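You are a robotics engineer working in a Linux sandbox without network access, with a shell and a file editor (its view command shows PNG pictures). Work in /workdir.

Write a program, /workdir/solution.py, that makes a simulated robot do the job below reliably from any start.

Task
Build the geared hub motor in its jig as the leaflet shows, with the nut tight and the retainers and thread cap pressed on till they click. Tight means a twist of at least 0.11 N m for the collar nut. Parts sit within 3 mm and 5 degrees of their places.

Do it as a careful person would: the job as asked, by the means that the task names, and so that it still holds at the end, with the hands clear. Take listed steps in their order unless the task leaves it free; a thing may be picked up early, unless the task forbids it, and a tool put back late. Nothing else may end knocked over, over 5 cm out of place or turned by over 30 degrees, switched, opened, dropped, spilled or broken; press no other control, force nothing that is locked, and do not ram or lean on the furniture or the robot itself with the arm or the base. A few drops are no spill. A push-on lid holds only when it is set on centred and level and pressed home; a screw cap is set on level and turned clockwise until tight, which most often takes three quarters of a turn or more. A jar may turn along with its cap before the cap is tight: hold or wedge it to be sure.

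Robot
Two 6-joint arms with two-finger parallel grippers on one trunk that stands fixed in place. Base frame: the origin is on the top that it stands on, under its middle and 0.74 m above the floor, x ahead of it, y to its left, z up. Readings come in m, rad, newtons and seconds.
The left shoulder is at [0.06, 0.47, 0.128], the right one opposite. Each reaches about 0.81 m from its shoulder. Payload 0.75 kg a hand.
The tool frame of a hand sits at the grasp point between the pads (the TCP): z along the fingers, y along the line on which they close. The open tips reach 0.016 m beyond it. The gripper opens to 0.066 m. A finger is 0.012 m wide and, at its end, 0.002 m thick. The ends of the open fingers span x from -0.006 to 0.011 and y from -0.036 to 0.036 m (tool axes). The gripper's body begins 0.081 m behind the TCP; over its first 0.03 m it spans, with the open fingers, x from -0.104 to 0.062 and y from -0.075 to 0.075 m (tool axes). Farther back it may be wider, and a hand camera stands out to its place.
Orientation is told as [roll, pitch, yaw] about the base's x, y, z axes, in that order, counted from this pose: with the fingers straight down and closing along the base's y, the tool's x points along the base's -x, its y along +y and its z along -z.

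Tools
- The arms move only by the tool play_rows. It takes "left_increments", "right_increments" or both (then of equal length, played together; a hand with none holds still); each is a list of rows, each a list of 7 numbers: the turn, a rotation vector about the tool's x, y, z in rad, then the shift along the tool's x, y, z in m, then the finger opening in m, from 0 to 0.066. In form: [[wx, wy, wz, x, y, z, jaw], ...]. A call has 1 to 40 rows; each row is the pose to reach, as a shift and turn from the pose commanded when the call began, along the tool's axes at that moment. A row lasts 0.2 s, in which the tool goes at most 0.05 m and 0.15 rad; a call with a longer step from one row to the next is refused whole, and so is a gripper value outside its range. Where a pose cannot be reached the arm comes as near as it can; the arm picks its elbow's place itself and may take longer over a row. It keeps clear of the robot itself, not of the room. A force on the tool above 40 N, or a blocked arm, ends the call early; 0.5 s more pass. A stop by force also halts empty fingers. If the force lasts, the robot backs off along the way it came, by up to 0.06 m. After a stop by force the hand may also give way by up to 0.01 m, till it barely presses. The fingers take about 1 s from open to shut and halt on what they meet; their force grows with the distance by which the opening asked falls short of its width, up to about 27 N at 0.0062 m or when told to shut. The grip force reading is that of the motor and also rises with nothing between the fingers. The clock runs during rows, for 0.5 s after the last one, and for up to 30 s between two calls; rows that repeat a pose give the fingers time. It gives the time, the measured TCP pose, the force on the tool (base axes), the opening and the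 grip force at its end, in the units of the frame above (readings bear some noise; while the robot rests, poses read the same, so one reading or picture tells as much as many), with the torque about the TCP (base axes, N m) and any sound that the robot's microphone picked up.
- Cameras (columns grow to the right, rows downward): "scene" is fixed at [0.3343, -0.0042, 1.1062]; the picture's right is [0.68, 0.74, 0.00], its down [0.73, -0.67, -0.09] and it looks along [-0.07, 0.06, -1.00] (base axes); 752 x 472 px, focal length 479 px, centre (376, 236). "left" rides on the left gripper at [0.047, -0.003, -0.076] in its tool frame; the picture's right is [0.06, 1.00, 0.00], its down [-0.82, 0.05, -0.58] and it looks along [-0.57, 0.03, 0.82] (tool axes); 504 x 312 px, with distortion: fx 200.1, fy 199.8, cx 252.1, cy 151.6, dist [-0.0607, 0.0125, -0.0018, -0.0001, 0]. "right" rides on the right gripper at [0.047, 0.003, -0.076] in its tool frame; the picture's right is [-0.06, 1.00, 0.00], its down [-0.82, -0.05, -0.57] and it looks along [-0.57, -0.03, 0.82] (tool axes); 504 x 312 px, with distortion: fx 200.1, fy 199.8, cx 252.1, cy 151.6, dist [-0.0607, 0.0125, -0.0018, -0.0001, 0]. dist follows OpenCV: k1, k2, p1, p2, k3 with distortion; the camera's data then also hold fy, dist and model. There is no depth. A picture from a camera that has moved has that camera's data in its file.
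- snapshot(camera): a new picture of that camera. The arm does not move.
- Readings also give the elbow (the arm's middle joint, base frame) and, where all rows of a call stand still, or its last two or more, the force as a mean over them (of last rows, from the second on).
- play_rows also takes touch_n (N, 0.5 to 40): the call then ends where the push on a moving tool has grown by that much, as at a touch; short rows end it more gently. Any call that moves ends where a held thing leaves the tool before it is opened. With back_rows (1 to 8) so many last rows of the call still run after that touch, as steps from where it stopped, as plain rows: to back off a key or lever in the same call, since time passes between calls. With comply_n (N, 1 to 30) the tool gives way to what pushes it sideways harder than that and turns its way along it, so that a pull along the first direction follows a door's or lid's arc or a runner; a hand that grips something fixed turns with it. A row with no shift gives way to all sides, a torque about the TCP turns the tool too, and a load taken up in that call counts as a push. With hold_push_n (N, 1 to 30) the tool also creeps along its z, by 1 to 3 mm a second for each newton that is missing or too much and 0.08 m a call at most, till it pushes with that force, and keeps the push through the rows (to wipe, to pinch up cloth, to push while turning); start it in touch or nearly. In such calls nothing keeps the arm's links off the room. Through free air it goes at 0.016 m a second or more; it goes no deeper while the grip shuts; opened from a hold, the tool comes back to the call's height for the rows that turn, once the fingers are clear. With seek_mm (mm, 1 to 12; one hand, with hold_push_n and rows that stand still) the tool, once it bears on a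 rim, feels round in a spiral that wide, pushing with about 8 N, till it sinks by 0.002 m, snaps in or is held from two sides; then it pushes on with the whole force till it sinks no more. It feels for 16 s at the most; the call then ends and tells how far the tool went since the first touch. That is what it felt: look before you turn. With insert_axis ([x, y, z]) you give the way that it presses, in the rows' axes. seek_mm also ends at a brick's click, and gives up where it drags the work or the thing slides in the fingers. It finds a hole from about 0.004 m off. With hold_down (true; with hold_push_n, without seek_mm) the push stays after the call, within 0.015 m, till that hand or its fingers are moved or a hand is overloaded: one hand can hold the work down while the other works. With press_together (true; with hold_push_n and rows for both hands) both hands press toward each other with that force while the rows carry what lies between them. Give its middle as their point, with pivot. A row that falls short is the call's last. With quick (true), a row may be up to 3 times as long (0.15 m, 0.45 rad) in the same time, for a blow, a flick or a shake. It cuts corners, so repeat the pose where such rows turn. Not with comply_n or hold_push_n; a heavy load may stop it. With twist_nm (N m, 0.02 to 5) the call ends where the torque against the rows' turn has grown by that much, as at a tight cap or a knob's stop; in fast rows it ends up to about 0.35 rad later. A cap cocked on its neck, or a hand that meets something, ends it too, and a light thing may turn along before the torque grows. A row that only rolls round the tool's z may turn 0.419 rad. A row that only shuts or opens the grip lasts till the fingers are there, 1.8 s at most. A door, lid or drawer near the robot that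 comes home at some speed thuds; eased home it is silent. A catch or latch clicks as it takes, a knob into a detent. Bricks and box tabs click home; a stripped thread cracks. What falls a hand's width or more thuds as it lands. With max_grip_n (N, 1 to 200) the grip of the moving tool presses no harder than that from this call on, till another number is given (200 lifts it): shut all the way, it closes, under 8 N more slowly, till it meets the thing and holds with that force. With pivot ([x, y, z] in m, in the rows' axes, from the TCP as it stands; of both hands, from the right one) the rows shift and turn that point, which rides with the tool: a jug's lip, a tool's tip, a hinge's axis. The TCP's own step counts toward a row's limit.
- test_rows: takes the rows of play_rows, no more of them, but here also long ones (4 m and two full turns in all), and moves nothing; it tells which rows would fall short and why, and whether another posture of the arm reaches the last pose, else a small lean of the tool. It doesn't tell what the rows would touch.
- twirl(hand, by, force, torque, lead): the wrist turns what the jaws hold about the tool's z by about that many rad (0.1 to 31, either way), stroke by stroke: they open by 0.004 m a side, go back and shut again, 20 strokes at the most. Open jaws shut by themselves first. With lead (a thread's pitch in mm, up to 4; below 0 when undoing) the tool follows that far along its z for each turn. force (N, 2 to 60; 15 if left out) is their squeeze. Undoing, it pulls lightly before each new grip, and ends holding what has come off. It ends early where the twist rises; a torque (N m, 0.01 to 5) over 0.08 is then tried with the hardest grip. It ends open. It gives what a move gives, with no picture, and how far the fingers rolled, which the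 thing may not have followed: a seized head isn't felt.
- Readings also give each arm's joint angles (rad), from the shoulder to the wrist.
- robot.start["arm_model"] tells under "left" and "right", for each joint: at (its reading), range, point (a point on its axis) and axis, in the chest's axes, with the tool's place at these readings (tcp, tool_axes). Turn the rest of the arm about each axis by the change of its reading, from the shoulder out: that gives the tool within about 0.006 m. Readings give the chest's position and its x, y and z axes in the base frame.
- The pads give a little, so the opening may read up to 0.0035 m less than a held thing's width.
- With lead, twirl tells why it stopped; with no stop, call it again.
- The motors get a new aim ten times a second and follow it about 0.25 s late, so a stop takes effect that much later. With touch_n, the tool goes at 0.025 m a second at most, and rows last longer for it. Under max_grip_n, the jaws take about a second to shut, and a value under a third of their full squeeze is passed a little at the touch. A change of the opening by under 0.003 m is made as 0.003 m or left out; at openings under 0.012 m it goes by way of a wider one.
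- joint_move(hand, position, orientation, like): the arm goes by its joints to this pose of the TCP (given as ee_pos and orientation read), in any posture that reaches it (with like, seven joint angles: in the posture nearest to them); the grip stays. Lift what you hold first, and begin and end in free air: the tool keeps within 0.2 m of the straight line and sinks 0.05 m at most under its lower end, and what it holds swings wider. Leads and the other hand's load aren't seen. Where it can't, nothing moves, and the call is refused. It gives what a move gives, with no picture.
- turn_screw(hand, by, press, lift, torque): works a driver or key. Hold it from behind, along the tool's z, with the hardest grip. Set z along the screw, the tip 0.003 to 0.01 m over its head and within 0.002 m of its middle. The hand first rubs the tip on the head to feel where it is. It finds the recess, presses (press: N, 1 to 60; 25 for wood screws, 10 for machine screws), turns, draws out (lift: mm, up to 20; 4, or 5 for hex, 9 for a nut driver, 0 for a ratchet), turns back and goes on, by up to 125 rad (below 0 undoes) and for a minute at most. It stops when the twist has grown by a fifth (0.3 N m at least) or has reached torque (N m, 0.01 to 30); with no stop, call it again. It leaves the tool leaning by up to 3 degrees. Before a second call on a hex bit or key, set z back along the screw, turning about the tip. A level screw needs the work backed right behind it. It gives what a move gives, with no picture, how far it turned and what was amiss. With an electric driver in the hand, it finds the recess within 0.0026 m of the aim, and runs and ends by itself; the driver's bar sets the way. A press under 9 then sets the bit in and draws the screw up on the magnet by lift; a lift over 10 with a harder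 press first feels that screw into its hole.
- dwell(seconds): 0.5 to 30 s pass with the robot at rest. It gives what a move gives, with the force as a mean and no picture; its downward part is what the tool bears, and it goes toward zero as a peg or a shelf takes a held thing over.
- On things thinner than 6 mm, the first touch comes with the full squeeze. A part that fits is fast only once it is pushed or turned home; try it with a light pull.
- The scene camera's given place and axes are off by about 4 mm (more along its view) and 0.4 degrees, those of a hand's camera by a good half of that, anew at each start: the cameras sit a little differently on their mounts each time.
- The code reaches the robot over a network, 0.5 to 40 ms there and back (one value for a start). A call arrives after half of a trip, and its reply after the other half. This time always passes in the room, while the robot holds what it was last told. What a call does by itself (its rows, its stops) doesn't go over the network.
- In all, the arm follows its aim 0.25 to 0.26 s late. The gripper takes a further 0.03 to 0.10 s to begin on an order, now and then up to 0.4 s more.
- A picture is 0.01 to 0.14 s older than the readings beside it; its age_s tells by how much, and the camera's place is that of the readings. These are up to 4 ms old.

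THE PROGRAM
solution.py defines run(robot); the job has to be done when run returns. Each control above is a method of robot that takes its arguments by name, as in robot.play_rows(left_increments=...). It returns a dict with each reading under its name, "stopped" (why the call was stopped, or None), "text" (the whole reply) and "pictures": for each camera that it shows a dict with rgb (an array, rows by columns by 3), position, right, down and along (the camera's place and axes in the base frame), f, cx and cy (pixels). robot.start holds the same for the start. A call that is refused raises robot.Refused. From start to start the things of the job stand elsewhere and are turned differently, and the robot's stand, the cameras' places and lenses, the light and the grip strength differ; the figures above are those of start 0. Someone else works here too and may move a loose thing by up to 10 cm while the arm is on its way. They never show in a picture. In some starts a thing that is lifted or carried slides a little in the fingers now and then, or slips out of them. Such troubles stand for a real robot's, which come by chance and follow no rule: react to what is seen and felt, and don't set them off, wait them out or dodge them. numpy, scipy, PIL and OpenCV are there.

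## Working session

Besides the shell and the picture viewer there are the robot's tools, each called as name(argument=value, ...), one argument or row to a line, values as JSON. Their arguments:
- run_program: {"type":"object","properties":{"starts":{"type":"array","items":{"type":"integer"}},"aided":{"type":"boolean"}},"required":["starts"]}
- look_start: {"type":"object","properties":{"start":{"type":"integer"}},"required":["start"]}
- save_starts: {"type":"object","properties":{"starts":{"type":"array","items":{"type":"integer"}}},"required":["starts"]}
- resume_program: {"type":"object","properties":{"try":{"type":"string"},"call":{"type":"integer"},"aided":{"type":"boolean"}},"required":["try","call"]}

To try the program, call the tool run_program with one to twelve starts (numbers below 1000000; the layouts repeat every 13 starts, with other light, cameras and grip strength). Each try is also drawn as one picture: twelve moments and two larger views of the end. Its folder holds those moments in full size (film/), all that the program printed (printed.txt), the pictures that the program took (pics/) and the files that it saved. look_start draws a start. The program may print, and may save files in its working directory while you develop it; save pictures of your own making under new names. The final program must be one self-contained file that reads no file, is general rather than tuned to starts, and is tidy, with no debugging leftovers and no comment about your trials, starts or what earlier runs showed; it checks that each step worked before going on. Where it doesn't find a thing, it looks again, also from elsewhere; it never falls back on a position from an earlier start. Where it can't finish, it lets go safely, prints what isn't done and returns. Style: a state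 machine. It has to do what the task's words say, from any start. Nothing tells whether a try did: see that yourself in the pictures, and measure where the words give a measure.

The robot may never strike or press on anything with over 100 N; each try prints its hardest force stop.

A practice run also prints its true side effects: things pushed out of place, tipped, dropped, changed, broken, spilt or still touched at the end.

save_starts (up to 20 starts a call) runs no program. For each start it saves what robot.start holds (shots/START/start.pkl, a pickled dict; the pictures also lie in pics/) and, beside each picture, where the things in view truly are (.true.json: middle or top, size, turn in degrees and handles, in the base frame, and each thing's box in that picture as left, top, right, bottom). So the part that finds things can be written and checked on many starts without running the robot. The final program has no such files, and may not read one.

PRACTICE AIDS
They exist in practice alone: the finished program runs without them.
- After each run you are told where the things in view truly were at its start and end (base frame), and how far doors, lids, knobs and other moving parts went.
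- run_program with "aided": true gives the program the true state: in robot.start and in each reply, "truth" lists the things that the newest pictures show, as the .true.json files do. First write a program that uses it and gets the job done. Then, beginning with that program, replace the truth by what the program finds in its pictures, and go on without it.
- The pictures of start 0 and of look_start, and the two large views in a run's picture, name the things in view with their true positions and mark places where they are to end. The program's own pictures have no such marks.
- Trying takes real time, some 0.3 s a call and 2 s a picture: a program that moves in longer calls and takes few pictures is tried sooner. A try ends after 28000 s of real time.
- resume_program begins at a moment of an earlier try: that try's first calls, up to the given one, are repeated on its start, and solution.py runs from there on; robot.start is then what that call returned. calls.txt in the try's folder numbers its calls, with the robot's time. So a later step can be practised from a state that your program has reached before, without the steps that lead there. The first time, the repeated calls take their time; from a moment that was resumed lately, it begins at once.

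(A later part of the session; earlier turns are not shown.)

```bash
cd /workdir && cat src/50_arm.py src/40_space.py
```

```text
# ---------------------------------------------------------------- moving an arm

OPEN = 0.066
FRICTION_BAND = np.array([2.4, 3.4, 7.3, 2.4, 3.3, 3.0]) * 1e-3     # rad
BAND_GROWTH = np.array([0, 1.6, 0, 0, 0, 0]) * 1e-3                 # rad per N m
OWN_SAG = np.array([0, 2.5, 2.4, 6.9, 4.7, 0]) * 1e-3               # rad per N m of the arm's own weight
JOINT_GIVE = np.array([0, 3.7, 3.4, 17.5, 6.0, 30]) * 1e-3          # rad per N m of a load
REST_NOISE = np.r_[[0.5 * MM] * 3, [3e-3] * 3]
WORK_MIDDLE = np.array([0.3, 0, 0.2])
MOST_TORQUE = 10.2
HEAVY_JOINTS = np.array([0, 1, 1, 0, 0, 0])
ROW_SHIFT, ROW_TURN = 0.035, 0.11
GENTLE_STRIDE = 2.2 * MM
ARM_SPAN = 0.606
WRIST = np.array([0, 0, -0.2])
SAFE_GAP = 9 * MM
FOOT_GAP = 0.016
FOOT_PROBES = np.array([[2, 39, -13, 93], [2, -39, -13, 93], [-2, 33, -86, 123], [-2, -33, -86, 123]]) * MM
BENCH_FRONT = 0.33
NO_LOAD = np.zeros((0, 4))


class Setback(Exception):
    """A step did not work as planned."""


def strides(a, b, shift, twist):
    """How many steps of a given shift and turn lie between two poses."""
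    step = b.minus(a)
    return max(np.linalg.norm(step[:3]) / shift, np.linalg.norm(step[3:]) / twist)


def way_length(a, b):
    """About how far the hand's parts move between two stances."""
    return np.linalg.norm((b - a) * [0.5, 1, 1, 0.15, 0.15, 0.15]) + 0.15 * abs((b - a)[[0, 3]].sum())


def find_way(start, end, allowed, leans):
    """Stances from start to end with only allowed ones between them, or None. Two trees grow if no simple way is free."""

    def free(a, b):
        knots = np.linspace(a, b, int(way_length(a, b) / 0.012) + 3)[1:]
        return all(allowed(knot) for knot in knots[np.argsort(np.arange(len(knots))[::-1] % 5, kind="stable")])

    def branch(tree, index):
        return [] if index < 0 else [tree[index][0], *branch(tree, tree[index][1])]

    def grow(tree, target, limit):
        index = int(np.argmin([way_length(node, target) for node, _ in tree]))
        base = tree[index][0]
        count = int(way_length(base, target) / 0.04) + 1
        for n in range(1, min(count, limit) + 1):
            node = base + (target - base) * n / count
            if not free(tree[index][0], node):
                return index, False
            tree.append((node, index))
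            index = len(tree) - 1
        return index, count <= limit

    def shortened(way):
        skip = next(n for n in range(len(way) - 1, 0, -1) if n == 1 or free(way[0], way[n]))
        return [way[0], *(shortened(way[skip:]) if skip < len(way) - 1 else way[-1:])]

    if free(start, end):
        return [start, end]
    for lift in np.arange(0, 0.09, 0.02):
        top = max(start[2], end[2]) + lift
        way = [start, *(np.r_[stance[:2], top, stance[3:]] for stance in (start, end) if stance[2] < top), end]
        if all(map(free, way, way[1:])):
            return shortened(way)
    chance = np.random.default_rng(0)
    low, high = np.minimum(start, end), np.maximum(start, end)
    trees = [(start, -1)], [(end, -1)]
    for attempt in range(600):
        spread = min(0.3 + attempt / 100, 2)
        target = chance.uniform(np.r_[low[:5] - spread * np.array([0.3, 0.15, 0, 0.5, 0]), min(low[5], *leans)],
                                np.r_[high[:5] + spread * np.array([0.3, 0.05, 0.12, 0.5, 0]), max(high[5], *leans)])
        side = attempt % 2
        tips = {side: grow(trees[side], target, 4)[0]}
        tips[1 - side], met = grow(trees[1 - side], trees[side][tips[side]][0], 99)
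        if met:
            return shortened(shortened(branch(trees[1], tips[1])[::-1] + branch(trees[0], tips[0])[1:])[::-1])
    return None


class Slack:
    """How far the joints rest from their aims. To sag and friction a Kalman filter adds a shift of all aims and each joint's lag."""

    def __init__(self, model):
        self.model, self.weight = model, 0.0
        self.state, self.doubt = np.zeros(12), np.eye(12) * 1.5e-3 ** 2
        self.restart(3e-3)

    def restart(self, spread):
        """The commanded pose is known anew, to within a spread."""
        self.state[:6] = self.doubt[:6] = self.doubt[:, :6] = 0
        self.doubt[:6, :6] = np.eye(6) * spread ** 2

    def mix(self, q):
        return np.c_[np.linalg.inv(self.model.jacobian(q, WORK_MIDDLE)), np.eye(6)]

    def lead(self, q, side=0, pushes=0):
        """The aim's lead over joints that have moved to some side and bear the torques of a push."""
        own, load = self.model.weight_torques(q), self.model.load_torques(q, self.weight) + pushes
        band = FRICTION_BAND + BAND_GROWTH * np.abs(own + 0.7 * load)
        return self.mix(q) @ self.state - OWN_SAG * own - JOINT_GIVE * load + side * band

    def learn(self, q, lead, side):
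        self.doubt += np.diag(np.r_[[0.05e-3] * 6, [0.4e-3] * 6] ** 2)
        moved = np.flatnonzero(side)
        if len(moved):
            mix, surprise = self.mix(q)[moved], (lead - self.lead(q, side))[moved]
            scatter = np.linalg.inv(self.model.jacobian(q))[moved] * REST_NOISE
            spread = mix @ self.doubt @ mix.T + scatter @ scatter.T + np.eye(len(moved)) * 0.6e-3 ** 2
            oddness = surprise @ np.linalg.solve(spread, surprise) / (6 + 2 * len(moved))
            gain = self.doubt @ mix.T @ np.linalg.inv(spread) / max(oddness, 1)
            self.state += gain @ surprise
            self.doubt -= gain @ mix @ self.doubt


class Arm:
    """One arm with its gripper and camera. Goals are true poses of the hand."""

    def __init__(self, robot, hand):
        self.robot, self.hand = robot, hand
        self.sounds = []
        self.model = ArmModel(robot.start, hand)
        self.shoulder = self.model.points[1]
        self.note(robot.start)
        self.model.mount = self.read.inverse() @ View(robot.start["pictures"][hand]).read
        self.model.fingers = self.model.mount.inverse()
        self.slack, self.side = Slack(self.model), np.zeros(6)
        self.aim = self.q + self.slack.lead(self.q)
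        self.jaw = OPEN
        self.load = NO_LOAD
        self.bench_colour = None

    def note(self, reply):
        self.reply = {key: value for key, value in reply.items() if key != "pictures"}
        angles = reply[self.hand + "_orientation"]
        self.read = Pose(reply[self.hand + "_ee_pos"], Rotation.from_euler("xyz", angles).as_matrix() @ FINGERS_DOWN)
        self.q = self.model.solve(self.read, np.array(reply[self.hand + "_joint angles"])[JOINTS])[0]
        self.width = reply[self.hand + "_gripper_width"]
        self.force, self.torque = (np.array(reply[self.hand + name]) for name in ("_ft_force", "_wrist_torque"))
        if reply.get("heard"):
            self.sounds.append(str(reply["heard"]))

    @property
    def pose(self):
        return self.model.true_hand(self.q)

    def bearing(self, point):
        return np.arctan2(point[1] - self.shoulder[1], point[0] - self.shoulder[0])

    def joints_for(self, goal, near=None):
        return self.model.solve(goal, self.q if near is None else near, self.model.true_hand)[0]

    def spans(self, goal, slack=1.0):
        return 0.16 < np.linalg.norm(goal.apply(WRIST) - self.shoulder) < ARM_SPAN - slack * 0.011

    def burden(self, q, weight):
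        """The torque that the shoulder has to lift."""
        return (self.model.weight_torques(q) + self.model.load_torques(q, weight))[1]

    def posture(self, goal, posts, slack=1.0, weight=0.0):
        """Rough joint angles for a pose, if they keep some slack to the arm's limits and its links off the posts."""
        if not self.spans(goal, slack):
            return None
        q, elbow, wrist = self.model.rough_joints(goal)
        low, high = self.model.limits.T
        if (q < low + slack * 0.08).any() or (q > high - slack * 0.08).any() or q[4] < 0.2 + slack * 0.2 or abs(q[3]) > 2:
            return None
        if weight and self.burden(q, weight) > MOST_TORQUE - slack * 0.4:
            return None
        links = np.vstack([np.linspace(elbow, wrist, 9), np.linspace(self.shoulder, elbow, 9)[4:]])
        return q if gaps(balls(links - elbow, 0.036), Pose(elbow), posts).min() > slack * 4 * MM else None

    def foot_gap(self, pose):
        """About how much nearer to its own arm's foot the robot lets the hand come."""
        x, y, z = (pose.apply(FOOT_PROBES[:, :3]) - at_height(self.shoulder, 0)).T
        return (np.hypot(np.maximum(np.hypot(x, y) - 0.035, 0), np.maximum(z - 0.057, 0)) - FOOT_PROBES[:, 3]).min()

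    def over(self, pose, by):
        """A higher pose: straight up, or back along the fingers where that keeps the hand off its own arm's foot."""
        ways = UP, pose.R[:, 2] / pose.R[2, 2]
        return max((pose.moved(way * by) for way in ways), key=lambda higher: min(self.foot_gap(higher), FOOT_GAP))

    def rows(self, aims):
        origin = self.model.forward(self.aim).inverse()
        steps = [origin @ self.model.forward(aim) for aim in aims]
        return {self.hand + "_increments": [[*turn_of(step.R).tolist(), *step.p.tolist(), float(self.jaw)] for step in steps]}

    def may_go(self, *goals):
        """Whether the robot would let the hand go through some nearby poses, even a little nearer to the arm's foot."""
        nearer = [goal.moved(-4 * MM * heading(self.bearing(goal.p))) for goal in goals]
        aims = [q + self.slack.lead(q) for q in map(self.joints_for, nearer)]
        return "every row is in reach" in self.robot.test_rows(**self.rows(aims))["text"]

    def play(self, aims, **options):
        """Send joint aims as rows."""
        path = [self.aim]
        for aim in aims:
            count = int(strides(self.model.forward(path[-1]), self.model.forward(aim), 0.046, 0.14)) + 1
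            path += list(np.linspace(path[-1], aim, count + 1)[1:])
        for first in range(1, len(path), 40):
            self.note(self.robot.play_rows(**self.rows(path[first:first + 40]), **options))
            self.aim = path[first:first + 40][-1]
            if self.reply["stopped"]:
                self.aim = self.q
                self.slack.restart(0.5e-3)
                raise Setback(f"the {self.hand} arm was stopped: {self.reply['stopped']}")
            if "out of reach" in self.reply["text"]:
                self.slack.restart(8e-3)
                self.aim = self.q + self.slack.lead(self.q)
                raise Setback(f"the {self.hand} arm fell short")

    def follow(self, path, learn=True):
        """Run through joint angles, aiming beyond each joint's friction in the way that it goes."""
        last, side, aims = self.q, 0.5 * np.sign(self.side) * HEAVY_JOINTS, []
        for q in path:
            moving = np.abs(q - last) > 5e-4
            side, last = np.where(moving, np.sign(q - last), side), np.where(moving, q, last)
            aims.append(q + self.slack.lead(q, side))
        self.side = side
        self.play(aims)
        if learn:
            self.slack.learn(self.q, self.aim - self.q, np.trunc(side))

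    def line(self, goal, stride=0.015, learn=True):
        """Go to a pose on a straight line, by a stride a row."""
        start, path = self.pose, [self.q]
        step = goal.minus(start)
        count = int(strides(start, goal, stride, ROW_TURN)) + 1
        for n in range(1, count + 1):
            path.append(self.joints_for(start.moved(step * n / count), path[-1]))
        self.follow(path[1:], learn)

    def bend(self):
        """Draw a stretched arm in. While the wrist is at the end of its range, the elbow can only go upwards."""
        if not self.spans(self.pose):
            bent = self.model.rough_joints(self.pose.moved(-0.03 * heading(self.bearing(self.pose.p))))[0]
            path = np.linspace(self.aim, bent, 8)
            path[:, 4] = self.model.limits[4, 1]
            self.slack.restart(5e-3)
            self.play([*path, bent])

    def rise(self, by):
        self.line(raised(self.pose, by), 0.01, learn=False)

    def settle(self, goal, point=TIP, across=0.6 * MM, height=2 * MM, tries=3):
        """Bring a point of the hand to its place in the goal; the wrist takes up small misses."""
        for _ in range(tries):
            pose = self.pose
            miss = np.r_[goal.apply(point) - pose.apply(point), goal.minus(pose)[3:]]
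            coarse = abs(miss[2]) > height or np.linalg.norm(miss[3:5]) > 0.9 * DEG
            if not coarse and np.linalg.norm(miss[:2]) < across:
                break
            weight = 1 / np.array([0.1 * MM, 0.1 * MM, 0.5 * MM, 0.4 * DEG, 0.4 * DEG, 1 * DEG])
            free = np.array([1, coarse, coarse, 1, 1, 1])
            J = weight[:, None] * self.model.jacobian(self.q, self.read.apply(point)) * free
            self.follow([self.q + np.linalg.solve(J.T @ J + 1e3 * np.eye(6), J.T @ (weight * miss))])

    def bear(self, goal, point=TIP, force=0.0, fix=0.0):
        """Aim at a pose, with a downward force on a point of the hand beyond what the joints' friction takes."""
        q = self.joints_for(goal)
        pushes = force * self.model.jacobian(q, self.model.forward(q).apply(point))[2]
        self.side = np.clip((q - self.q) / 1e-3, -1, 1)
        aim = q + self.slack.lead(q, self.side, pushes) + fix
        self.play([*np.linspace(self.aim, aim, 3 + int(strides(self.pose, goal, 4 * MM, 1)))[1:], aim])

    def ease(self):
        """Stay where the hand is, without pushing."""
        self.bear(self.pose)

    def feed(self, track, point, floor, stride, most, least=0.0):
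        """Take a point of the hand down a track, which gives the hand's pose for each of its heights.

        The push grows only where the hand stalls: up to most on the way, and up to least on the floor. A sound ends it.
        """
        force, fix, stalls, heard = 0.0, np.zeros(6), 0, len(self.sounds)
        for _ in range(60):
            pose = self.pose
            z, push = pose.apply(point)[2], max(self.force[2] + self.slack.weight, force - 6, 0)
            down = z < floor + 0.8 * MM
            if len(self.sounds) > heard or (down and push >= least) or (stalls > 1 and push >= most):
                break
            miss = np.r_[track(z).apply(point) - pose.apply(point), track(z).minus(pose)[3:]]
            fix = 0.7 * fix + 0.3 * np.linalg.solve(self.model.jacobian(self.q, self.read.apply(point)), miss)
            step = min(GENTLE_STRIDE if stalls else stride, max(z - floor, 0) + 1 * MM)
            force += 3.5 * (down or stalls > 1)
            self.bear(track(z - step), point, force, fix)
            progress = z - self.pose.apply(point)[2]
            stalls = stalls + 1 if progress < max(step / 4, 0.5 * MM) else 0
            force = max(0, force - 700 * max(progress - step, 0))

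    def spin(self, by):
        """Turn the hand clockwise, as seen from above, by its last joint alone."""
        step = -np.sign(self.model.jacobian(self.q)[5, 5]) * np.eye(6)[5]
        self.play(self.aim + np.outer(np.linspace(0, by, int(abs(by) / 0.13) + 2)[1:], step))

    def stance(self, pose):
        """A pose as the fingertips' bearing, distance and height, and the hand's twist, roll and lean."""
        tip = pose.apply(TIP)
        azimuth, roll, pitch = Rotation.from_matrix(pose.R @ FINGERS_DOWN).as_euler("ZXY")
        bearing = self.bearing(tip)
        return np.array([bearing, np.linalg.norm((tip - self.shoulder)[:2]), tip[2], wrap(azimuth - bearing), roll, -pitch])

    def pose_at(self, stance):
        bearing, distance, z, twist, roll, lean = stance
        return hand_at(at_height(self.shoulder + distance * heading(bearing), z), attitude(bearing + twist, lean, roll))

    def gate(self, pose, cloud, posts):
        """The nearby pose by which a tight spot is best entered or left."""
        best, first = pose, gaps(cloud, pose, posts).min()
        if first < 1.5 * SAFE_GAP:
            ways = [UP] + [unit(heading(azimuth_of(pose) + a) + rise * UP) for a in np.arange(12) * 30 * DEG for rise in (0, 1)]
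            rated = []
            for way in ways:
                rooms = np.array([gaps(cloud, pose.moved(way * far), posts).min() for far in np.linspace(0.008, 0.048, 6)])
                if rooms.min() > min(first - 1 * MM, SAFE_GAP) and rooms[-1] > first:
                    rated.append((np.minimum(rooms, 2 * SAFE_GAP) @ [1, 1, 1, 1, 1, 5], pose.moved(way * 0.048)))
            rated.sort(key=lambda entry: -entry[0])
            best = next((gate for _, gate in rated if self.posture(gate, posts, 0.5, self.slack.weight) is not None), pose)
        return best

    def travel(self, goal, posts, pace=1.0):
        """Go to a pose by a way that keeps clear of the posts and keeps a held part upright."""
        cloud = np.vstack([solid_hand(round(max(self.width, self.jaw), 3)), self.load])

        def easy(pose):
            return self.posture(pose, posts, 0.1, self.slack.weight) is not None

        def allowed(stance):
            pose = self.pose_at(stance)
            return (pose.p[0] < farthest and (easy(pose) or way_length(start, stance) < grace)
                    and gaps(cloud, pose, posts).min() > least and self.foot_gap(pose) > closest)

        if strides(self.pose, goal, 0.008, 0.03) < 1:
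            return self.line(goal)
        leaving, entrance = self.gate(self.pose, cloud, posts), self.gate(goal, cloud, posts)
        least = min(SAFE_GAP, *(gaps(cloud, pose, posts).min() - 1 * MM for pose in (leaving, entrance)))
        closest = min(FOOT_GAP, *(self.foot_gap(pose) - 1 * MM for pose in (leaving, entrance)))
        farthest = max(BENCH_FRONT, leaving.p[0], entrance.p[0]) + 0.01 if len(self.load) else np.inf
        start, end, grace = self.stance(leaving), self.stance(entrance), 0 if easy(leaving) else 0.03
        way = find_way(start, end, allowed, start[5:] if len(self.load) else (-10 * DEG, 30 * DEG))
        if way is None:
            raise Setback(f"no free way for the {self.hand} arm")
        path = [self.q]
        for a, b in zip([self.stance(self.pose), *way], way):
            count = int(way_length(a, b) / ROW_SHIFT / pace) + 4 if way_length(a, b) > 1 * MM else 1
            for share in (1 - np.cos(np.linspace(0, np.pi, count)[1:])) / 2:
                path.append(self.joints_for(self.pose_at(a + share * (b - a)), path[-1]))
        self.follow(path[1:] + path[-1:])
        if entrance is not goal:
            self.line(goal, 0.01)

    def grip(self, jaw, force=200):
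        """Shut the fingers with a force, or bring them to an opening."""
        self.jaw = jaw
        self.play([self.aim] * 2, max_grip_n=force)

    def unload(self, jaw):
        """Open the fingers; the aim loses what it allowed for the weight."""
        relief = JOINT_GIVE * self.model.load_torques(self.q, self.slack.weight)
        self.jaw, self.load, self.slack.weight = jaw, NO_LOAD, 0.0
        self.play([self.aim, self.aim + relief], max_grip_n=200)

    def snapshot(self):
        view = View(self.robot.snapshot(camera=self.hand)["pictures"][self.hand])
        view.hand, view.width = self.hand, self.width
        view.q = self.model.solve(view.read @ self.model.mount.inverse(), self.q)[0]
        view.pose = self.model.true_camera(view.q)
        cover_fingers(view, view.pose @ self.model.fingers, self.width)
        bench = view.rgb[bench_mask(view.rgb) > 0]
        if len(bench) > 10000 or self.bench_colour is None:
            self.bench_colour = np.median(bench, 0)
        view.bench_colour = self.bench_colour
        return view


# ---------------------------------------------------------------- free space

TIP = np.array([4.5, 0, 16]) * MM
FINGER_SECTIONS = np.array([[16, 0, 9, 0, 2], [0, -6, 12.5, 1.5, 8.7], [-20, -13.4, 17, 3.6, 17],
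                            [-40, -22, 25, 5, 24], [-52, -25, 27, 6, 26], [-72, -20, 18, 7, 27]])
HAND_BOXES = [(-21, 18, 77, -96, -72), (18, 38, 10, -92, -82), (38, 63, 14, -94, -70), (-38, -21, 40, -94, -84),
              (-108, -84, 25, -125, -92), (-84, -62, 25, -138, -99), (-62, -25, 25, -132, -108)]
ARM_FEET = ((0.06, 0.47), (0.06, -0.47))


def post(centre, top, radius, half=(0, 0), yaw=0.0):
    """An upright obstacle: a rectangle of given half sides, grown by a radius."""
    return [centre[0], centre[1], top, radius, *half, yaw]


# The camera pole, and the arms' feet with their boxes and eight-sided plates.
FIXED_POSTS = np.array([post((0, 0), 0.062, 0.05), post((0, 0), 0.11, 0.034), post((-0.012, 0), 0.2, 0.03), post((-0.05, 0), 1.0, 0.045)]
                       + [post(foot, top, radius) for foot in ARM_FEET for top, radius in ((0.085, 0.075), (0.19, 0.06))]
                       + [post((x - 0.13, y), 0.072, 0.003, (0.07, 0.05)) for x, y in ARM_FEET]
                       + [post(foot, 0.022, 0.003, (0.098, 0.039), n * 45 * DEG) for foot in ARM_FEET for n in range(4)])


def fixed_posts(views):
    """All that stands fixed. The leaflet leans back behind the pole, as far to the sides as no view shows the bench there."""
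    line = np.linspace([-0.16, -0.33, 0], [-0.16, 0.33, 0], 67)
    hidden = np.ones(len(line), bool)
    for view in views:
        hidden &= ~view.sees(line) | (sample(tints_of(view)[..., 0].copy(), view.pixels(line)) < 0.8)
    right, left = (line[hidden] if hidden.any() else line)[[0, -1], 1]
    leaflet = [post((-0.27 - 0.35 * z, (left + right) / 2), z + 0.05, 0, (0.2, (left - right) / 2 + 0.025)) for z in np.arange(6) * 0.05]
    return np.array([*FIXED_POSTS, *leaflet])


def box_points(x0, x1, half, z0, z1):
    axes = [np.linspace(a, b, int((b - a) / 8) + 2) for a, b in ((x0, x1), (-half, half))]
    return np.stack(np.meshgrid(*axes, [z0, z1]), -1).reshape(-1, 3)


def finger_points():
    heights = np.r_[np.arange(16, -20, -4), np.arange(-20, -73, -8)]
    sections = np.array([np.interp(-heights, -FINGER_SECTIONS[:, 0], column) for column in FINGER_SECTIONS.T]).T
    return np.array([[x, y, z] for z, x0, x1, y0, y1 in sections for x in np.linspace(x0, x1, 5) for y in (y0, y1)])


FINGER_POINTS = finger_points() * MM
BODY_POINTS = np.vstack([box_points(*box) for box in HAND_BOXES]) * MM
WRIST_POINTS = np.linspace([0, 0, -0.128], [0, 0, -0.2], 4)


def balls(points, radius):
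    return np.c_[points, np.full(len(points), radius)]


@functools.lru_cache(16)
def hand_balls(width):
    """The hand as balls (x, y, z, radius) in its own axes."""
    finger = FINGER_POINTS + [0, width / 2, 0]
    return np.vstack([balls(finger, 0), balls(finger * [1, -1, 1], 0), balls(BODY_POINTS, 3 * MM), balls(WRIST_POINTS, 0.036)])


def solid_hand(width):
    """The hand with the room between its fingers filled, so that nothing gets between them."""
    return np.vstack([hand_balls(width), hand_balls(width / 3)[:2 * len(FINGER_POINTS):3]])


def load_balls(shape, pose):
    """A held part as balls."""
    points = [[*radius * heading(angle)[:2], z] for _, radius, bottom, top in shape.tubes
              for z in np.linspace(bottom, top, int((top - bottom) / 0.012) + 2)
              for angle in np.linspace(0, 2 * np.pi, int(radius / 0.0015) + 4, endpoint=False)]
    return balls(pose.apply(points), 2 * MM)


def gaps_aside(x, y, posts):
    """For each post and point, the level distance between them."""
    px, py, _, radius, half_x, half_y, yaw = posts.T[..., None]
    along = np.abs((x - px) * np.cos(yaw) + (y - py) * np.sin(yaw)) - half_x
    across = np.abs((y - py) * np.cos(yaw) - (x - px) * np.sin(yaw)) - half_y
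    return np.hypot(np.maximum(along, 0), np.maximum(across, 0)) + np.minimum(np.maximum(along, across), 0) - radius


def gaps(cloud, pose, posts):
    """For each ball that rides on a pose, its gap to the bench or the nearest post."""
    x, y, z = pose.apply(cloud[:, :3]).T.astype(np.float32)
    reach = np.hypot(x - x.mean(), y - y.mean()).max() + 0.045
    near = posts[(posts[:, 2] > z.min() - 0.045) & (gaps_aside(x.mean(), y.mean(), posts)[:, 0] < reach)].astype(np.float32)
    aside, above = gaps_aside(x, y, near), z - near[:, 2:3]
    apart = np.where((aside > 0) & (above > 0), np.hypot(aside, above), np.maximum(aside, above))
    return np.minimum(z, apart.min(0, initial=1)) - cloud[:, 3]


def hand_at(point, R, tip=TIP):
    """The hand's pose with given axes and a point of it, by default the middle between its fingertips, at a point."""
    return Pose(point - R @ tip, R)
```

```bash
cd /workdir && cat src/60_job.py src/70_cell.py
```

```text
# ---------------------------------------------------------------- the job (mm and degrees)

@dataclass(frozen=True)
class Grip:
    """How a kind of part is held."""
    width: float                # between the pads
    height: float               # of the fingertips over the part's underside
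    weight: float = 0           # in N
    spare: float = 14           # by which the jaws open further
    leans: tuple = (0, 10, -10, 20, -20, 30, -30, 40, -40)
    offset: float = 0           # of the fingertips from the part's axis
    roll: float = 0
    lift: float = 40
    force: float = 200
    squash: float = 0           # share of its width by which it gives between the pads
    facets: int = 15            # the turns at which the jaws can take it
    period: int = 15            # the turns at which it fits its seat
    prod: float = 19            # opening with which the fingertips press on it


GRIPS = {
    "drive cover": Grip(41, 11.5, 1.9, spare=20, prod=36),
    "bearing": Grip(32, 4),
    "axle": Grip(12, 160, 1.6, spare=30, period=90, prod=4),
    "carrier": Grip(16, 24, 4.6, leans=(40, 30, 50, -40, -30), period=120, prod=30),
    "gear": Grip(35, 3, spare=12, leans=(10, 20, 0, 30, -10, 40, -20, -30)),
    "retainer": Grip(14, 3, leans=(10, 20, 0, 30, -10, 40, -20, -30, 50), prod=4),
    "bell": Grip(6, 35, 4.2, spare=16, leans=(-35, -30, -40, 35, 40, 0), offset=42, lift=50, prod=4),
    "stator": Grip(26, 25, 5.8),
    "shell": Grip(14.5, 64.8, 6.4, spare=32, leans=(0, 10, -10), offset=50.4, roll=25, prod=4),
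    "top cover": Grip(42, 7.5, 3, spare=20, prod=36),
    "seal": Grip(36, 1.5, force=9, squash=0.025),
    "spacer": Grip(20, 2, prod=16),
    "washer": Grip(30, -3.5),
    "nut": Grip(20.2, 4, facets=60, prod=16),
    "cap": Grip(18, 3, prod=4),
}


class Fastening(enum.Enum):
    NONE = enum.auto()
    PUSH = enum.auto()
    CLICK = enum.auto()
    THREAD = enum.auto()


@dataclass(frozen=True)
class Step:
    """One part's way onto its base, as heights of its underside."""
    kind: str
    base: str
    entry: float                # where it meets what guides it
    let_go: float               # how far the hand takes it
    started: float              # from where on it may be let go
    seat: float
    fastening: Fastening = Fastening.NONE


AXLE_FOOT, AXLE_TOP, PEG_TOP = 12, 198, 35
THREAD_PITCH = 1.2 * MM
TIGHT = 0.19

STEPS = [
    Step("drive cover", "jig", 44, 40, 42, 40),
    Step("bearing", "drive cover", 58, 54, 56.7, 50, Fastening.PUSH),
    Step("axle", "bearing", 60, AXLE_FOOT, 16, AXLE_FOOT),
    Step("carrier", "axle", AXLE_TOP, 63, 68, 63),
    *[Step("gear", "carrier", 92, 73, 80, 73)] * 3,
    *[Step("retainer", "carrier", 92, 86.5, 88, 84.5, Fastening.CLICK)] * 3,
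    Step("bell", "axle", AXLE_TOP, 73, 83, 73),
    Step("stator", "axle", AXLE_TOP, 100.5, 106, 100.5),
    Step("shell", "axle", AXLE_TOP, 56.5, 61, 45.5),
    Step("top cover", "axle", AXLE_TOP, 133.4, 136, 133.4),
    Step("bearing", "axle", AXLE_TOP, 191, 196.8, 139.8, Fastening.PUSH),
    Step("seal", "axle", AXLE_TOP, 191, 196.8, 149.8, Fastening.PUSH),
    Step("spacer", "axle", AXLE_TOP, 160, 192, 157.9),
    Step("washer", "axle", AXLE_TOP, 174, 192, 172),
    Step("nut", "axle", AXLE_TOP, 183.6, 190, 176.2, Fastening.THREAD),
    Step("cap", "axle", AXLE_TOP, 191.5, 194, 190.2, Fastening.CLICK),
]

# The things to find, large ones first: their number, the turn after which their outline repeats, and their looks on each rest.
STOCK = {
    "jig": (1, 90, [("jig", 0)]),
    "bell": (1, 0, [("bell", 8), ("bell", 0)]),
    "drive cover": (1, 0, [("drive cover", 0)]),
    "top cover": (1, 0, [("top cover", 0)]),
    "carrier": (1, 120, [("carrier", 0)]),
    "stator": (1, 0, [("stator", 0)]),
    "axle": (1, 0, []),
    "shell": (1, 20, [("shell", 0)]),
    "gear": (3, 0, [("gear", 0)]),
    "bearing": (2, 0, [("bearing", 0)]),
    "washer": (1, 0, [("washer on stand", 14), ("washer", 0)]),
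    "seal": (1, 0, [("seal", 0)]),
    "nut": (1, 60, [("nut", 0)]),
    "spacer": (1, 0, [("spacer", 0)]),
    "cap": (1, 0, [("cap", 0)]),
    "retainer": (3, 0, [("retainer", 0)]),
}
HOLDER_SPAN, HOLDER_TOP = 0.085, 8
SMALL, SAME_PLACE = 20 * MM, 10 * MM


class Status(enum.Enum):
    LOOSE = enum.auto()
    HELD = enum.auto()
    ASTRAY = enum.auto()
    FITTED = enum.auto()


class Part:
    """A thing whose place is known."""

    def __init__(self, kind, pose, status=Status.LOOSE):
        self.kind, self.pose, self.home = kind, pose, pose if status is Status.LOOSE else None
        self.status = Status.FITTED if kind == "jig" else status

    @property
    def shape(self):
        return SHAPES[self.kind]

    @property
    def top(self):
        return self.pose.apply(UP * self.shape.height)

    @property
    def middle(self):
        return self.pose.apply(UP * self.shape.height / 2)

    @property
    def toppled(self):
        return tilt_of(self.pose) > (16 if self.pose.p[2] > 0.03 else 7) * DEG

    @property
    def stand(self):
        """The pose to grip the part in: a slight tilt is taken out, about the place of the grip."""
        rise = UP * GRIPS[self.kind].height * MM
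        return self.pose if self.toppled else upright(self.pose.apply(rise) - rise, yaw_of(self.pose))

    def apart_from(self, others):
        return all(np.linalg.norm(self.middle - other.middle) > SAME_PLACE for other in others if other is not self)

    def pins(self):
        return [self.pose @ Pose(at_height(pin * MM, 0)) for pin in PINS] if self.kind == "carrier" else []

    def pin_posts(self):
        return [post(pin.p, pin.p[2] + PIN_TOP * MM, 4 * MM) for pin in self.pins()]

    def posts(self):
        slope = np.sin(tilt_of(self.pose)) * self.toppled
        ends = [(self.pose.apply(UP * z), radius) for _, radius, *levels in self.shape.tubes for z in levels[not self.toppled:]]
        return [post(end, end[2] + slope * radius, radius) for end, radius in ends] + self.pin_posts()

    def rest_posts(self):
        """The fixed things that belong to a part where it is first found."""
        point, yaw = self.pose.p, yaw_of(self.pose)
        if self.kind == "jig":
            return [post(point, 0.011, 0.003, (0.073, 0.073), yaw)]
        if self.kind == "axle":
            return [post(point + 0.05 * heading(yaw), 0.008, 0.003, (0.083, 0.029), yaw), post(point, 0.034, 0.003, (0.011, 0.011), yaw),
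                    post(point + HOLDER_SPAN * heading(yaw), 0.031, 0.009)]
        if self.kind == "washer" and point[2] > 0.007:
            return [post(point, 0.007, 0.002, (0.022, 0.022), yaw), post(point, 0.021, 0.006)]
        return []


# ---------------------------------------------------------------- what is known of the bench, and how to learn more

# Survey poses of the right hand: x, y, z, azimuth and lean. The left hand takes their mirror images.
HIGH_VIEWS = [(0.36, -0.40, 0.24, 0, 10), (0.27, -0.27, 0.24, -80, 5), (0.33, -0.12, 0.24, 30, 5), (0.22, -0.10, 0.24, 20, -10),
              (0.20, -0.27, 0.24, 0, -15), (0.15, -0.24, 0.24, 90, 10), (0.17, -0.20, 0.24, 150, 10)]
LOW_VIEWS = [(0.20, -0.08, 0.15, 140, -5), (0.27, -0.02, 0.15, 90, 0), (0.30, -0.13, 0.17, 30, -25), (0.24, -0.33, 0.12, 80, -20),
             (0.25, -0.27, 0.14, 175, -10), (0.22, -0.40, 0.15, 170, 0), (0.33, -0.27, 0.14, -50, -10), (0.30, -0.40, 0.17, 10, -25)]
PARKED = HIGH_VIEWS[0]
VIEW_GAP = 0.015
SIGHT_LINE = np.array([-np.sin(18 * DEG), 0, np.cos(18 * DEG)])
LEAST_LIKENESS, LEAST_SUPPORT = 0.6, 0.25


def survey_pose(hand, x, y, z, azimuth, lean):
    side = 1 if hand == "right" else -1
    return Pose([x, side * y, z], attitude(side * azimuth * DEG, lean * DEG))


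def nearest_views(views, point, count=5):
    """The views that show a point largest and most from above."""
    seeing = [view for view in views if view.sees(point[None], 15)[0] and view.pose.p[2] > point[2]]
    return sorted(seeing, key=lambda view: np.linalg.norm(view.pose.p - point) ** 2 / (view.pose.p - point)[2])[:count]


def standing_freedom(part, shift):
    """How a part that stands on its rest may differ from a guess; the axle leans in its holder."""
    if part.kind == "axle":
        return freedom([shift / 2, shift / 2, 0], [1 * DEG, 1 * DEG, 0])
    if part.status is Status.ASTRAY:
        return freedom([shift / 2] * 3, [2 * DEG, 2 * DEG, 0])
    return freedom([shift, shift, 0], [0, 0, STOCK[part.kind][1] / 24 * DEG])


def spun(kind, pose):
    """A part's pose at the turns about its axis that its outline can tell apart."""
    return [pose @ upright((0, 0, 0), yaw) for yaw in np.unique(np.arange(-6, 6) * STOCK[kind][1] * DEG / 12)]


def likelier(usual, unusual, lead=0.08):
    """The fit of the usual kind, unless the other one is clearly better."""
    return unusual if unusual.support > usual.support + lead else usual


def carry_along(parts, before, after):
    """Move parts as one with a pose."""
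    for part in parts:
        part.pose = (after @ before.inverse() @ part.pose).squared()


class Cell:
    """The arms, the map of the bench and the parts on it."""

    def __init__(self, robot):
        self.arms = {hand: Arm(robot, hand) for hand in HANDS}
        self.bench = BenchMap({hand: arm.model for hand, arm in self.arms.items()})
        self.parts, self.rests, self.phantoms = [], {}, []
        self.fixed = fixed_posts([])

    def having(self, kind, *statuses):
        return [part for part in self.parts if part.kind == kind and (not statuses or part.status in statuses)]

    def missing(self):
        return [kind for kind, (count, *_) in STOCK.items() if len(self.having(kind)) < count]

    def posts(self, but=None):
        standing = [part for part in self.parts if part is not but and part.status is not Status.HELD]
        return np.array([*self.fixed, *itertools.chain(*self.rests.values(), *(part.posts() for part in standing))])

    def outline_of(self, *parts):
        """The visible outline of parts that move as one with the first of them."""
        riders = [(part, parts[0].pose.inverse() @ part.pose) for part in parts]
        others = [(other, other.pose) for other in self.parts
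                  if other not in parts and np.linalg.norm((other.pose.p - parts[0].pose.p)[:2]) < 0.15]

        def outline(view, pose):
            pieces = []
            for part, place in riders:
                own = part.shape.outline(view, pose @ place)
                pieces.append(Outline(place.apply(own.points), own.tangents @ place.R.T, own.contrasts))
            whole = Outline.join(pieces)
            for other, where in others + [(part, pose @ place) for part, place in riders if len(riders) > 1]:
                whole = whole.only(~other.shape.hides(where.local(pose.apply(whole.points)), where.local(view.pose.p)))
            return whole

        return outline

    # ---- looking

    def look(self, arm):
        view = arm.snapshot()
        if self.bench.views:
            self.bench.locate(view)
        return view

    def park(self, arm):
        arm.travel(survey_pose(arm.hand, *PARKED), self.posts())

    def make_way_for(self, arm):
        for other in self.arms.values():
            if other is not arm and np.linalg.norm(other.pose.p - survey_pose(other.hand, *PARKED).p) > 0.03:
                self.park(other)

    def can_view_from(self, arm, pose):
        posts = self.posts()
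        return (arm.posture(pose, posts) is not None and gaps(solid_hand(OPEN), pose, posts).min() > VIEW_GAP
                and arm.foot_gap(pose) > FOOT_GAP)

    def vantages(self, arm, point, distance, count):
        """Poses from which an arm's camera sees a point from different sides."""
        found = {}
        for swing in (-38, 38, 0, -70, 70, -110, 110, -150, 150):
            for lean, further in itertools.product((15, 25, 0, 35, 45, -15), (0, 0.02, 0.04)):
                R = attitude(arm.bearing(point) + swing * DEG, lean * DEG)
                pose = hand_at(point, R, CAMERA_ON_HAND + (distance + further) * SIGHT_LINE)
                if len(found) < count and self.can_view_from(arm, pose):
                    found[swing] = pose
                    break
        poses = [found[swing] for swing in sorted(found)]
        return min(poses, poses[::-1], key=lambda order: sum(strides(arm.pose, pose, 0.1, 1) for pose in order[:1]))

    def sight(self, point, distance, arm=None, count=2):
        """Views of a point, if possible with the given arm."""
        arms = sorted(self.arms.values(), key=lambda other: (other is not arm, np.linalg.norm(other.shoulder - point)))
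        for arm in arms:
            poses = self.vantages(arm, point, distance, count)
            if len(poses) > 1:
                self.make_way_for(arm)
                arm.jaw = OPEN
                return [self.view_from(arm, pose) for pose in poses]
        raise Setback("no arm can look there")

    def view_from(self, arm, pose):
        arm.travel(pose, self.posts())
        return self.look(arm)

    def sweep(self, stations, shift=(0, 0, 0)):
        """Views of the whole bench; each station is raised as far as the things below it need."""
        views = []
        for arm in self.arms.values():
            self.make_way_for(arm)
            arm.jaw = OPEN
            for station in stations:
                poses = (raised(survey_pose(arm.hand, *station).moved(shift), rise) for rise in np.arange(0, 0.11, 0.02))
                pose = next((pose for pose in poses if self.can_view_from(arm, pose)), None)
                if pose:
                    views.append(self.view_from(arm, pose))
        return views

    def calibrate(self, views):
        """Learn the map, the arms' errors and the fingers' places from the survey's views."""
        self.bench.calibrate(views)
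        for arm in self.arms.values():
            own = [view for view in views if view.hand == arm.hand]
            arm.model.fingers, support = find_fingers(own, arm.model.mount, OPEN)
            if support < LEAST_SUPPORT:
                raise Setback(f"the {arm.hand} camera does not show its fingers")

    # ---- taking stock

    def is_free(self, kind, point):
        """Whether a part could stand at a point."""
        taken = np.array([*self.fixed, *itertools.chain(*(part.posts() for part in self.parts))])
        return gaps_aside(point[0], point[1], taken).min() > 0.6 * SHAPES[kind].radius - 4 * MM

    def fit_standing(self, part, views):
        """Fit a part that stands on its rest within some millimetres of its known place."""
        return best_fit(views, self.outline_of(part), spun(part.kind, part.pose), standing_freedom(part, 3 * MM))

    def likely_places(self, kind, tints):
        """Poses at which the colours suggest a part, with their likeness."""
        if kind == "axle":
            bells = [bell.pose.p for bell in self.having("bell", Status.LOOSE) if bell.pose.p[2] > 0]
            ways = [tints.palest_way(bell, 0.05, 0.115, HOLDER_TOP) for bell in bells]
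            return [(upright(bell + HOLDER_SPAN * heading(way), way + np.pi), 1.0) for bell, way in zip(bells, ways)]
        count, _, looks = STOCK[kind]
        return [(upright(point, tints.palest_way(point, 0.012, 0.024, HOLDER_TOP) if kind == "washer" else 0), likeness)
                for look, base in looks for point, likeness in tints.places(look, base, count + 5)
                if likeness > LEAST_LIKENESS and self.is_free(kind, point)]

    def standing_finds(self, kind, tints):
        """What may be a part on its rest, found by its colours and placed by its outline; each with a merit."""
        for pose, likeness in self.likely_places(kind, tints):
            part = Part(kind, pose)
            near = nearest_views(tints.views, part.top)
            if kind == "shell":
                part.pose = best_fit(near, self.outline_of(part), [pose], freedom([0.02, 0.02, 0]), 4000).pose
            fit = self.fit_standing(part, near)
            if fit.support > LEAST_SUPPORT:
                yield likeness + fit.support, Part(kind, fit.pose)

    def ranked(self, finds):
        """The parts found, with the likeliest first; a place that has misled before counts less."""
        def doubt(part):
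            return 0.3 * sum(np.linalg.norm(part.middle - point) < SAME_PLACE for point in self.phantoms)

        return [part for _, part in sorted(finds, key=lambda find: doubt(find[1]) - find[0])]

    def admit(self, part):
        self.parts.append(part)
        if part.status is not Status.ASTRAY:
            self.rests.setdefault(part.kind, part.rest_posts())

    def dismiss(self, part):
        self.parts.remove(part)
        self.phantoms.append(part.middle)

    def take_stock(self, views):
        self.parts, self.rests, self.fixed = [], {}, fixed_posts(views)
        tints = TintMap(views)
        for kind in STOCK:
            for part in self.ranked(self.standing_finds(kind, tints)):
                if kind in self.missing() and self.is_free(kind, part.pose.p):
                    self.admit(part)

    # ---- finding what has fallen

    def without(self, tint, view):
        """A view in which the known things of some tint look like the bench."""
        mask = np.zeros_like(view.covered)
        for part in sorted(self.parts, key=lambda part: part.pose.p[2]):
            if part.kind != "axle" and view.pose.local(part.top)[2] > part.shape.radius:
                pixels = view.pixels(load_balls(part.shape, part.pose)[:, :3])
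                cv2.fillConvexPoly(mask, cv2.convexHull(np.int32(np.rint(pixels))), int(tint in tints_on(part.kind)))
        painted = copy.copy(view)
        painted.rgb = np.where(cv2.dilate(mask, None)[..., None], view.bench_colour, view.rgb).astype(np.uint8)
        return painted

    def could_rest(self, part, pose):
        """Whether a part would touch something at a pose without being inside it. To lean, it needs more than the bench."""
        cloud = np.vstack([balls([pose.apply(UP * part.shape.height / 2)], 0), load_balls(part.shape, pose)])
        room, leans = gaps(cloud, Pose(), self.posts(part)), part.shape.radius < SMALL and abs(wrap(tilt_of(pose), 90 * DEG)) > 14 * DEG
        return room[0] > -2 * MM and (cloud[room < 2 * MM, 2] > (4.5 * MM if leans else -5 * MM)).any()

    def fit_fallen(self, part, views):
        """Fit a part that lies anyhow: at each of many tilts in small pictures, then the best of these in the full ones."""
        shape, middle, outline = part.shape, part.middle, self.outline_of(part)
        tilts = np.arange(0, 91 if shape.reversible else 181 if shape.radius < SMALL else 46, 22.5) * DEG
        guesses = [Pose(middle, turn(tilt * heading(way))) @ Pose(-UP * shape.height / 2)
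                   for tilt in tilts for way in np.linspace(0, 2 * np.pi, int(15 * np.sin(tilt) + 1.5), endpoint=False)]
        small = [view.shrunk(min(1, 10 * np.linalg.norm(view.pose.p - middle) / shape.radius / view.focal[0])) for view in views]
        wide = freedom(np.array([1, 1, 1.5]) * (1 * MM + 0.15 * shape.radius), [8 * DEG] * 3)
        narrow = freedom([1 * MM + 0.03 * shape.radius] * 3, [5 * DEG] * 3)
        rough = [best_fit(small, outline, [guess], wide, 800) for guess in guesses]
        rough = sorted(rough, key=lambda fit: -fit.merit - 0.2 * self.could_rest(part, fit.pose))[:4]
        fine = [best_fit(views, outline, spun(part.kind, fit.pose), narrow, 1000) for fit in rough]
        for fit in fine:
            fit.support *= self.could_rest(part, fit.pose)
        fit = max(zip(fine, rough), key=lambda pair: pair[0].support + pair[1].support)[0]
        if shape.reversible and tilt_of(fit.pose) > 90 * DEG:
            fit.pose = fit.pose @ Pose(UP * shape.height, FINGERS_DOWN)
        return fit

    def fallen_finds(self, kind, views, *window):
        """What may be a part that has fallen; each with a merit."""
        for tint in tints_on(kind)[-1:]:
            for point in TintMap([self.without(tint, view) for view in views], *window).blots(tint, SHAPES[kind], self.posts()):
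                fit = self.fit_fallen(Part(kind, Pose(point - UP * SHAPES[kind].height / 2)), nearest_views(views, point, 3))
                if fit.support > LEAST_SUPPORT:
                    yield LEAST_LIKENESS + fit.support, Part(kind, fit.pose, Status.ASTRAY)

    def leads(self, kind, views, near, *window):
        """The likeliest finds of a missing part that was last seen near a point, each at a place of its own."""
        finds, leads = [*self.standing_finds(kind, TintMap(views, *window)), *self.fallen_finds(kind, views, *window)], []
        for part in self.ranked((merit - 1.5 * np.linalg.norm((part.middle - near)[:2]), part) for merit, part in finds):
            if part.apart_from(self.parts + leads):
                leads.append(part)
        return leads[:3]

    def confirm(self, part, views):
        """See in close views whether a part that was found stands on its rest or lies astray. Returns their support."""
        fallen = self.fit_fallen(part, views)
        if part.status is Status.ASTRAY:
            part.pose, part.status = upright(at_height(Part(part.kind, fallen.pose).middle, 0)), Status.LOOSE
        lies_flat = fallen.pose.p[2] + part.shape.radius * np.sin(tilt_of(fallen.pose)) < 3.5 * MM
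        fit = likelier(self.fit_standing(part, views), fallen, 1 if lies_flat else 0.08)
        part.pose, part.status = fit.pose, Status.ASTRAY if fit is fallen else Status.LOOSE
        return fit.support * part.apart_from(self.parts)

    # ---- following the parts

    def fit_held(self, part, hand, view, touched):
        """Fit a part that hangs in the fingers, where it may have slid down or, if it has touched something, swung."""
        grip, lever = GRIPS[part.kind], part.pose.p - hand.apply(TIP - [0, 0, 0.004])
        aside, roll = (1.5 * MM, 3 * DEG) if grip.offset else (0.2 * MM, 1 * DEG)

        def outline(view, pose):
            own, across = part.shape.outline(view, pose), hand.R[:, 1] @ pose.R
            return Outline(own.points - grip.squash * np.outer(own.points @ across, across), own.tangents, own.contrasts)

        kept = freedom([0.5 * MM, aside, 0.5 * MM], [roll, 3 * DEG, 1 * DEG], hand.R, lever)
        swung = freedom([3 * MM, aside, 3 * MM], [roll, 10 * DEG, 1 * DEG], hand.R, lever)
        down = hand.R @ (-hand.R[2] * [1, 0, 1])
        slid = [part.pose.moved(down * far * MM) for far in range(4, 11, 2)]
        fit = likelier(best_fit([view], outline, [part.pose], kept), best_fit([view], outline, slid, kept), 0.1)
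        return likelier(fit, best_fit([view], outline, [part.pose], swung, 3000), 0.12) if touched else fit

    def fit_seated(self, part, guesses, views):
        """Fit a part that was let go on its way to its seat, where it may have caught and tilted."""
        outline, spin = self.outline_of(part), min(STOCK[part.kind][1] / 6, 5) * DEG
        tilt = 1.7 * MM / np.hypot(part.shape.radius, part.shape.height / 2)
        level = best_fit(views, outline, guesses, freedom([1 * MM, 1 * MM, 2 * MM], [1 * DEG, 1 * DEG, spin]))
        cocked = freedom([1.5 * MM, 1.5 * MM, 2.5 * MM], [tilt, tilt, spin], lever=-UP * part.shape.height / 2)
        lead = 0.2 if abs(level.pose.p[2] - guesses[0].p[2]) < 1.5 * MM else 0.08
        return likelier(level, best_fit(views, outline, [level.pose, guesses[-1]], cocked, 3000), lead)

    def follow(self, parts, views, loose, turns=(), least=LEAST_SUPPORT):
        """Fit parts that move as one and may have taken one of some turns, and move them if the views support it."""
        outline = self.outline_of(*parts)
        fit = best_fit(views, outline, [parts[0].pose], loose)
        if len(turns):
            fit = likelier(fit, best_fit(views, outline, [parts[0].pose @ upright((0, 0, 0), angle) for angle in turns], loose))
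        if fit.support > least:
            carry_along(parts, parts[0].pose, fit.pose)

    def follow_axle(self, views):
        """The axle has some play in the jig, and all that is on it leans with it."""
        for axle in self.having("axle", Status.FITTED):
            before = axle.pose
            self.follow([axle], views, freedom([0.3 * MM, 0.3 * MM, 0], [0.6 * DEG, 0.6 * DEG, 0]))
            carry_along([part for part in self.parts if part.status is Status.FITTED and part.pose.p[2] > 0.06], before, axle.pose)

    def follow_carrier(self, views, least=LEAST_SUPPORT):
        """The carrier turns freely on the axle, with all that is on its pins."""
        parts = [part for kind in ("carrier", "gear", "retainer") for part in self.having(kind, Status.FITTED)]
        self.follow(parts, views, freedom([0.7 * MM, 0.7 * MM, 0], [0, 0, 4 * DEG]), np.arange(-54, 55, 12) * DEG, least)
```

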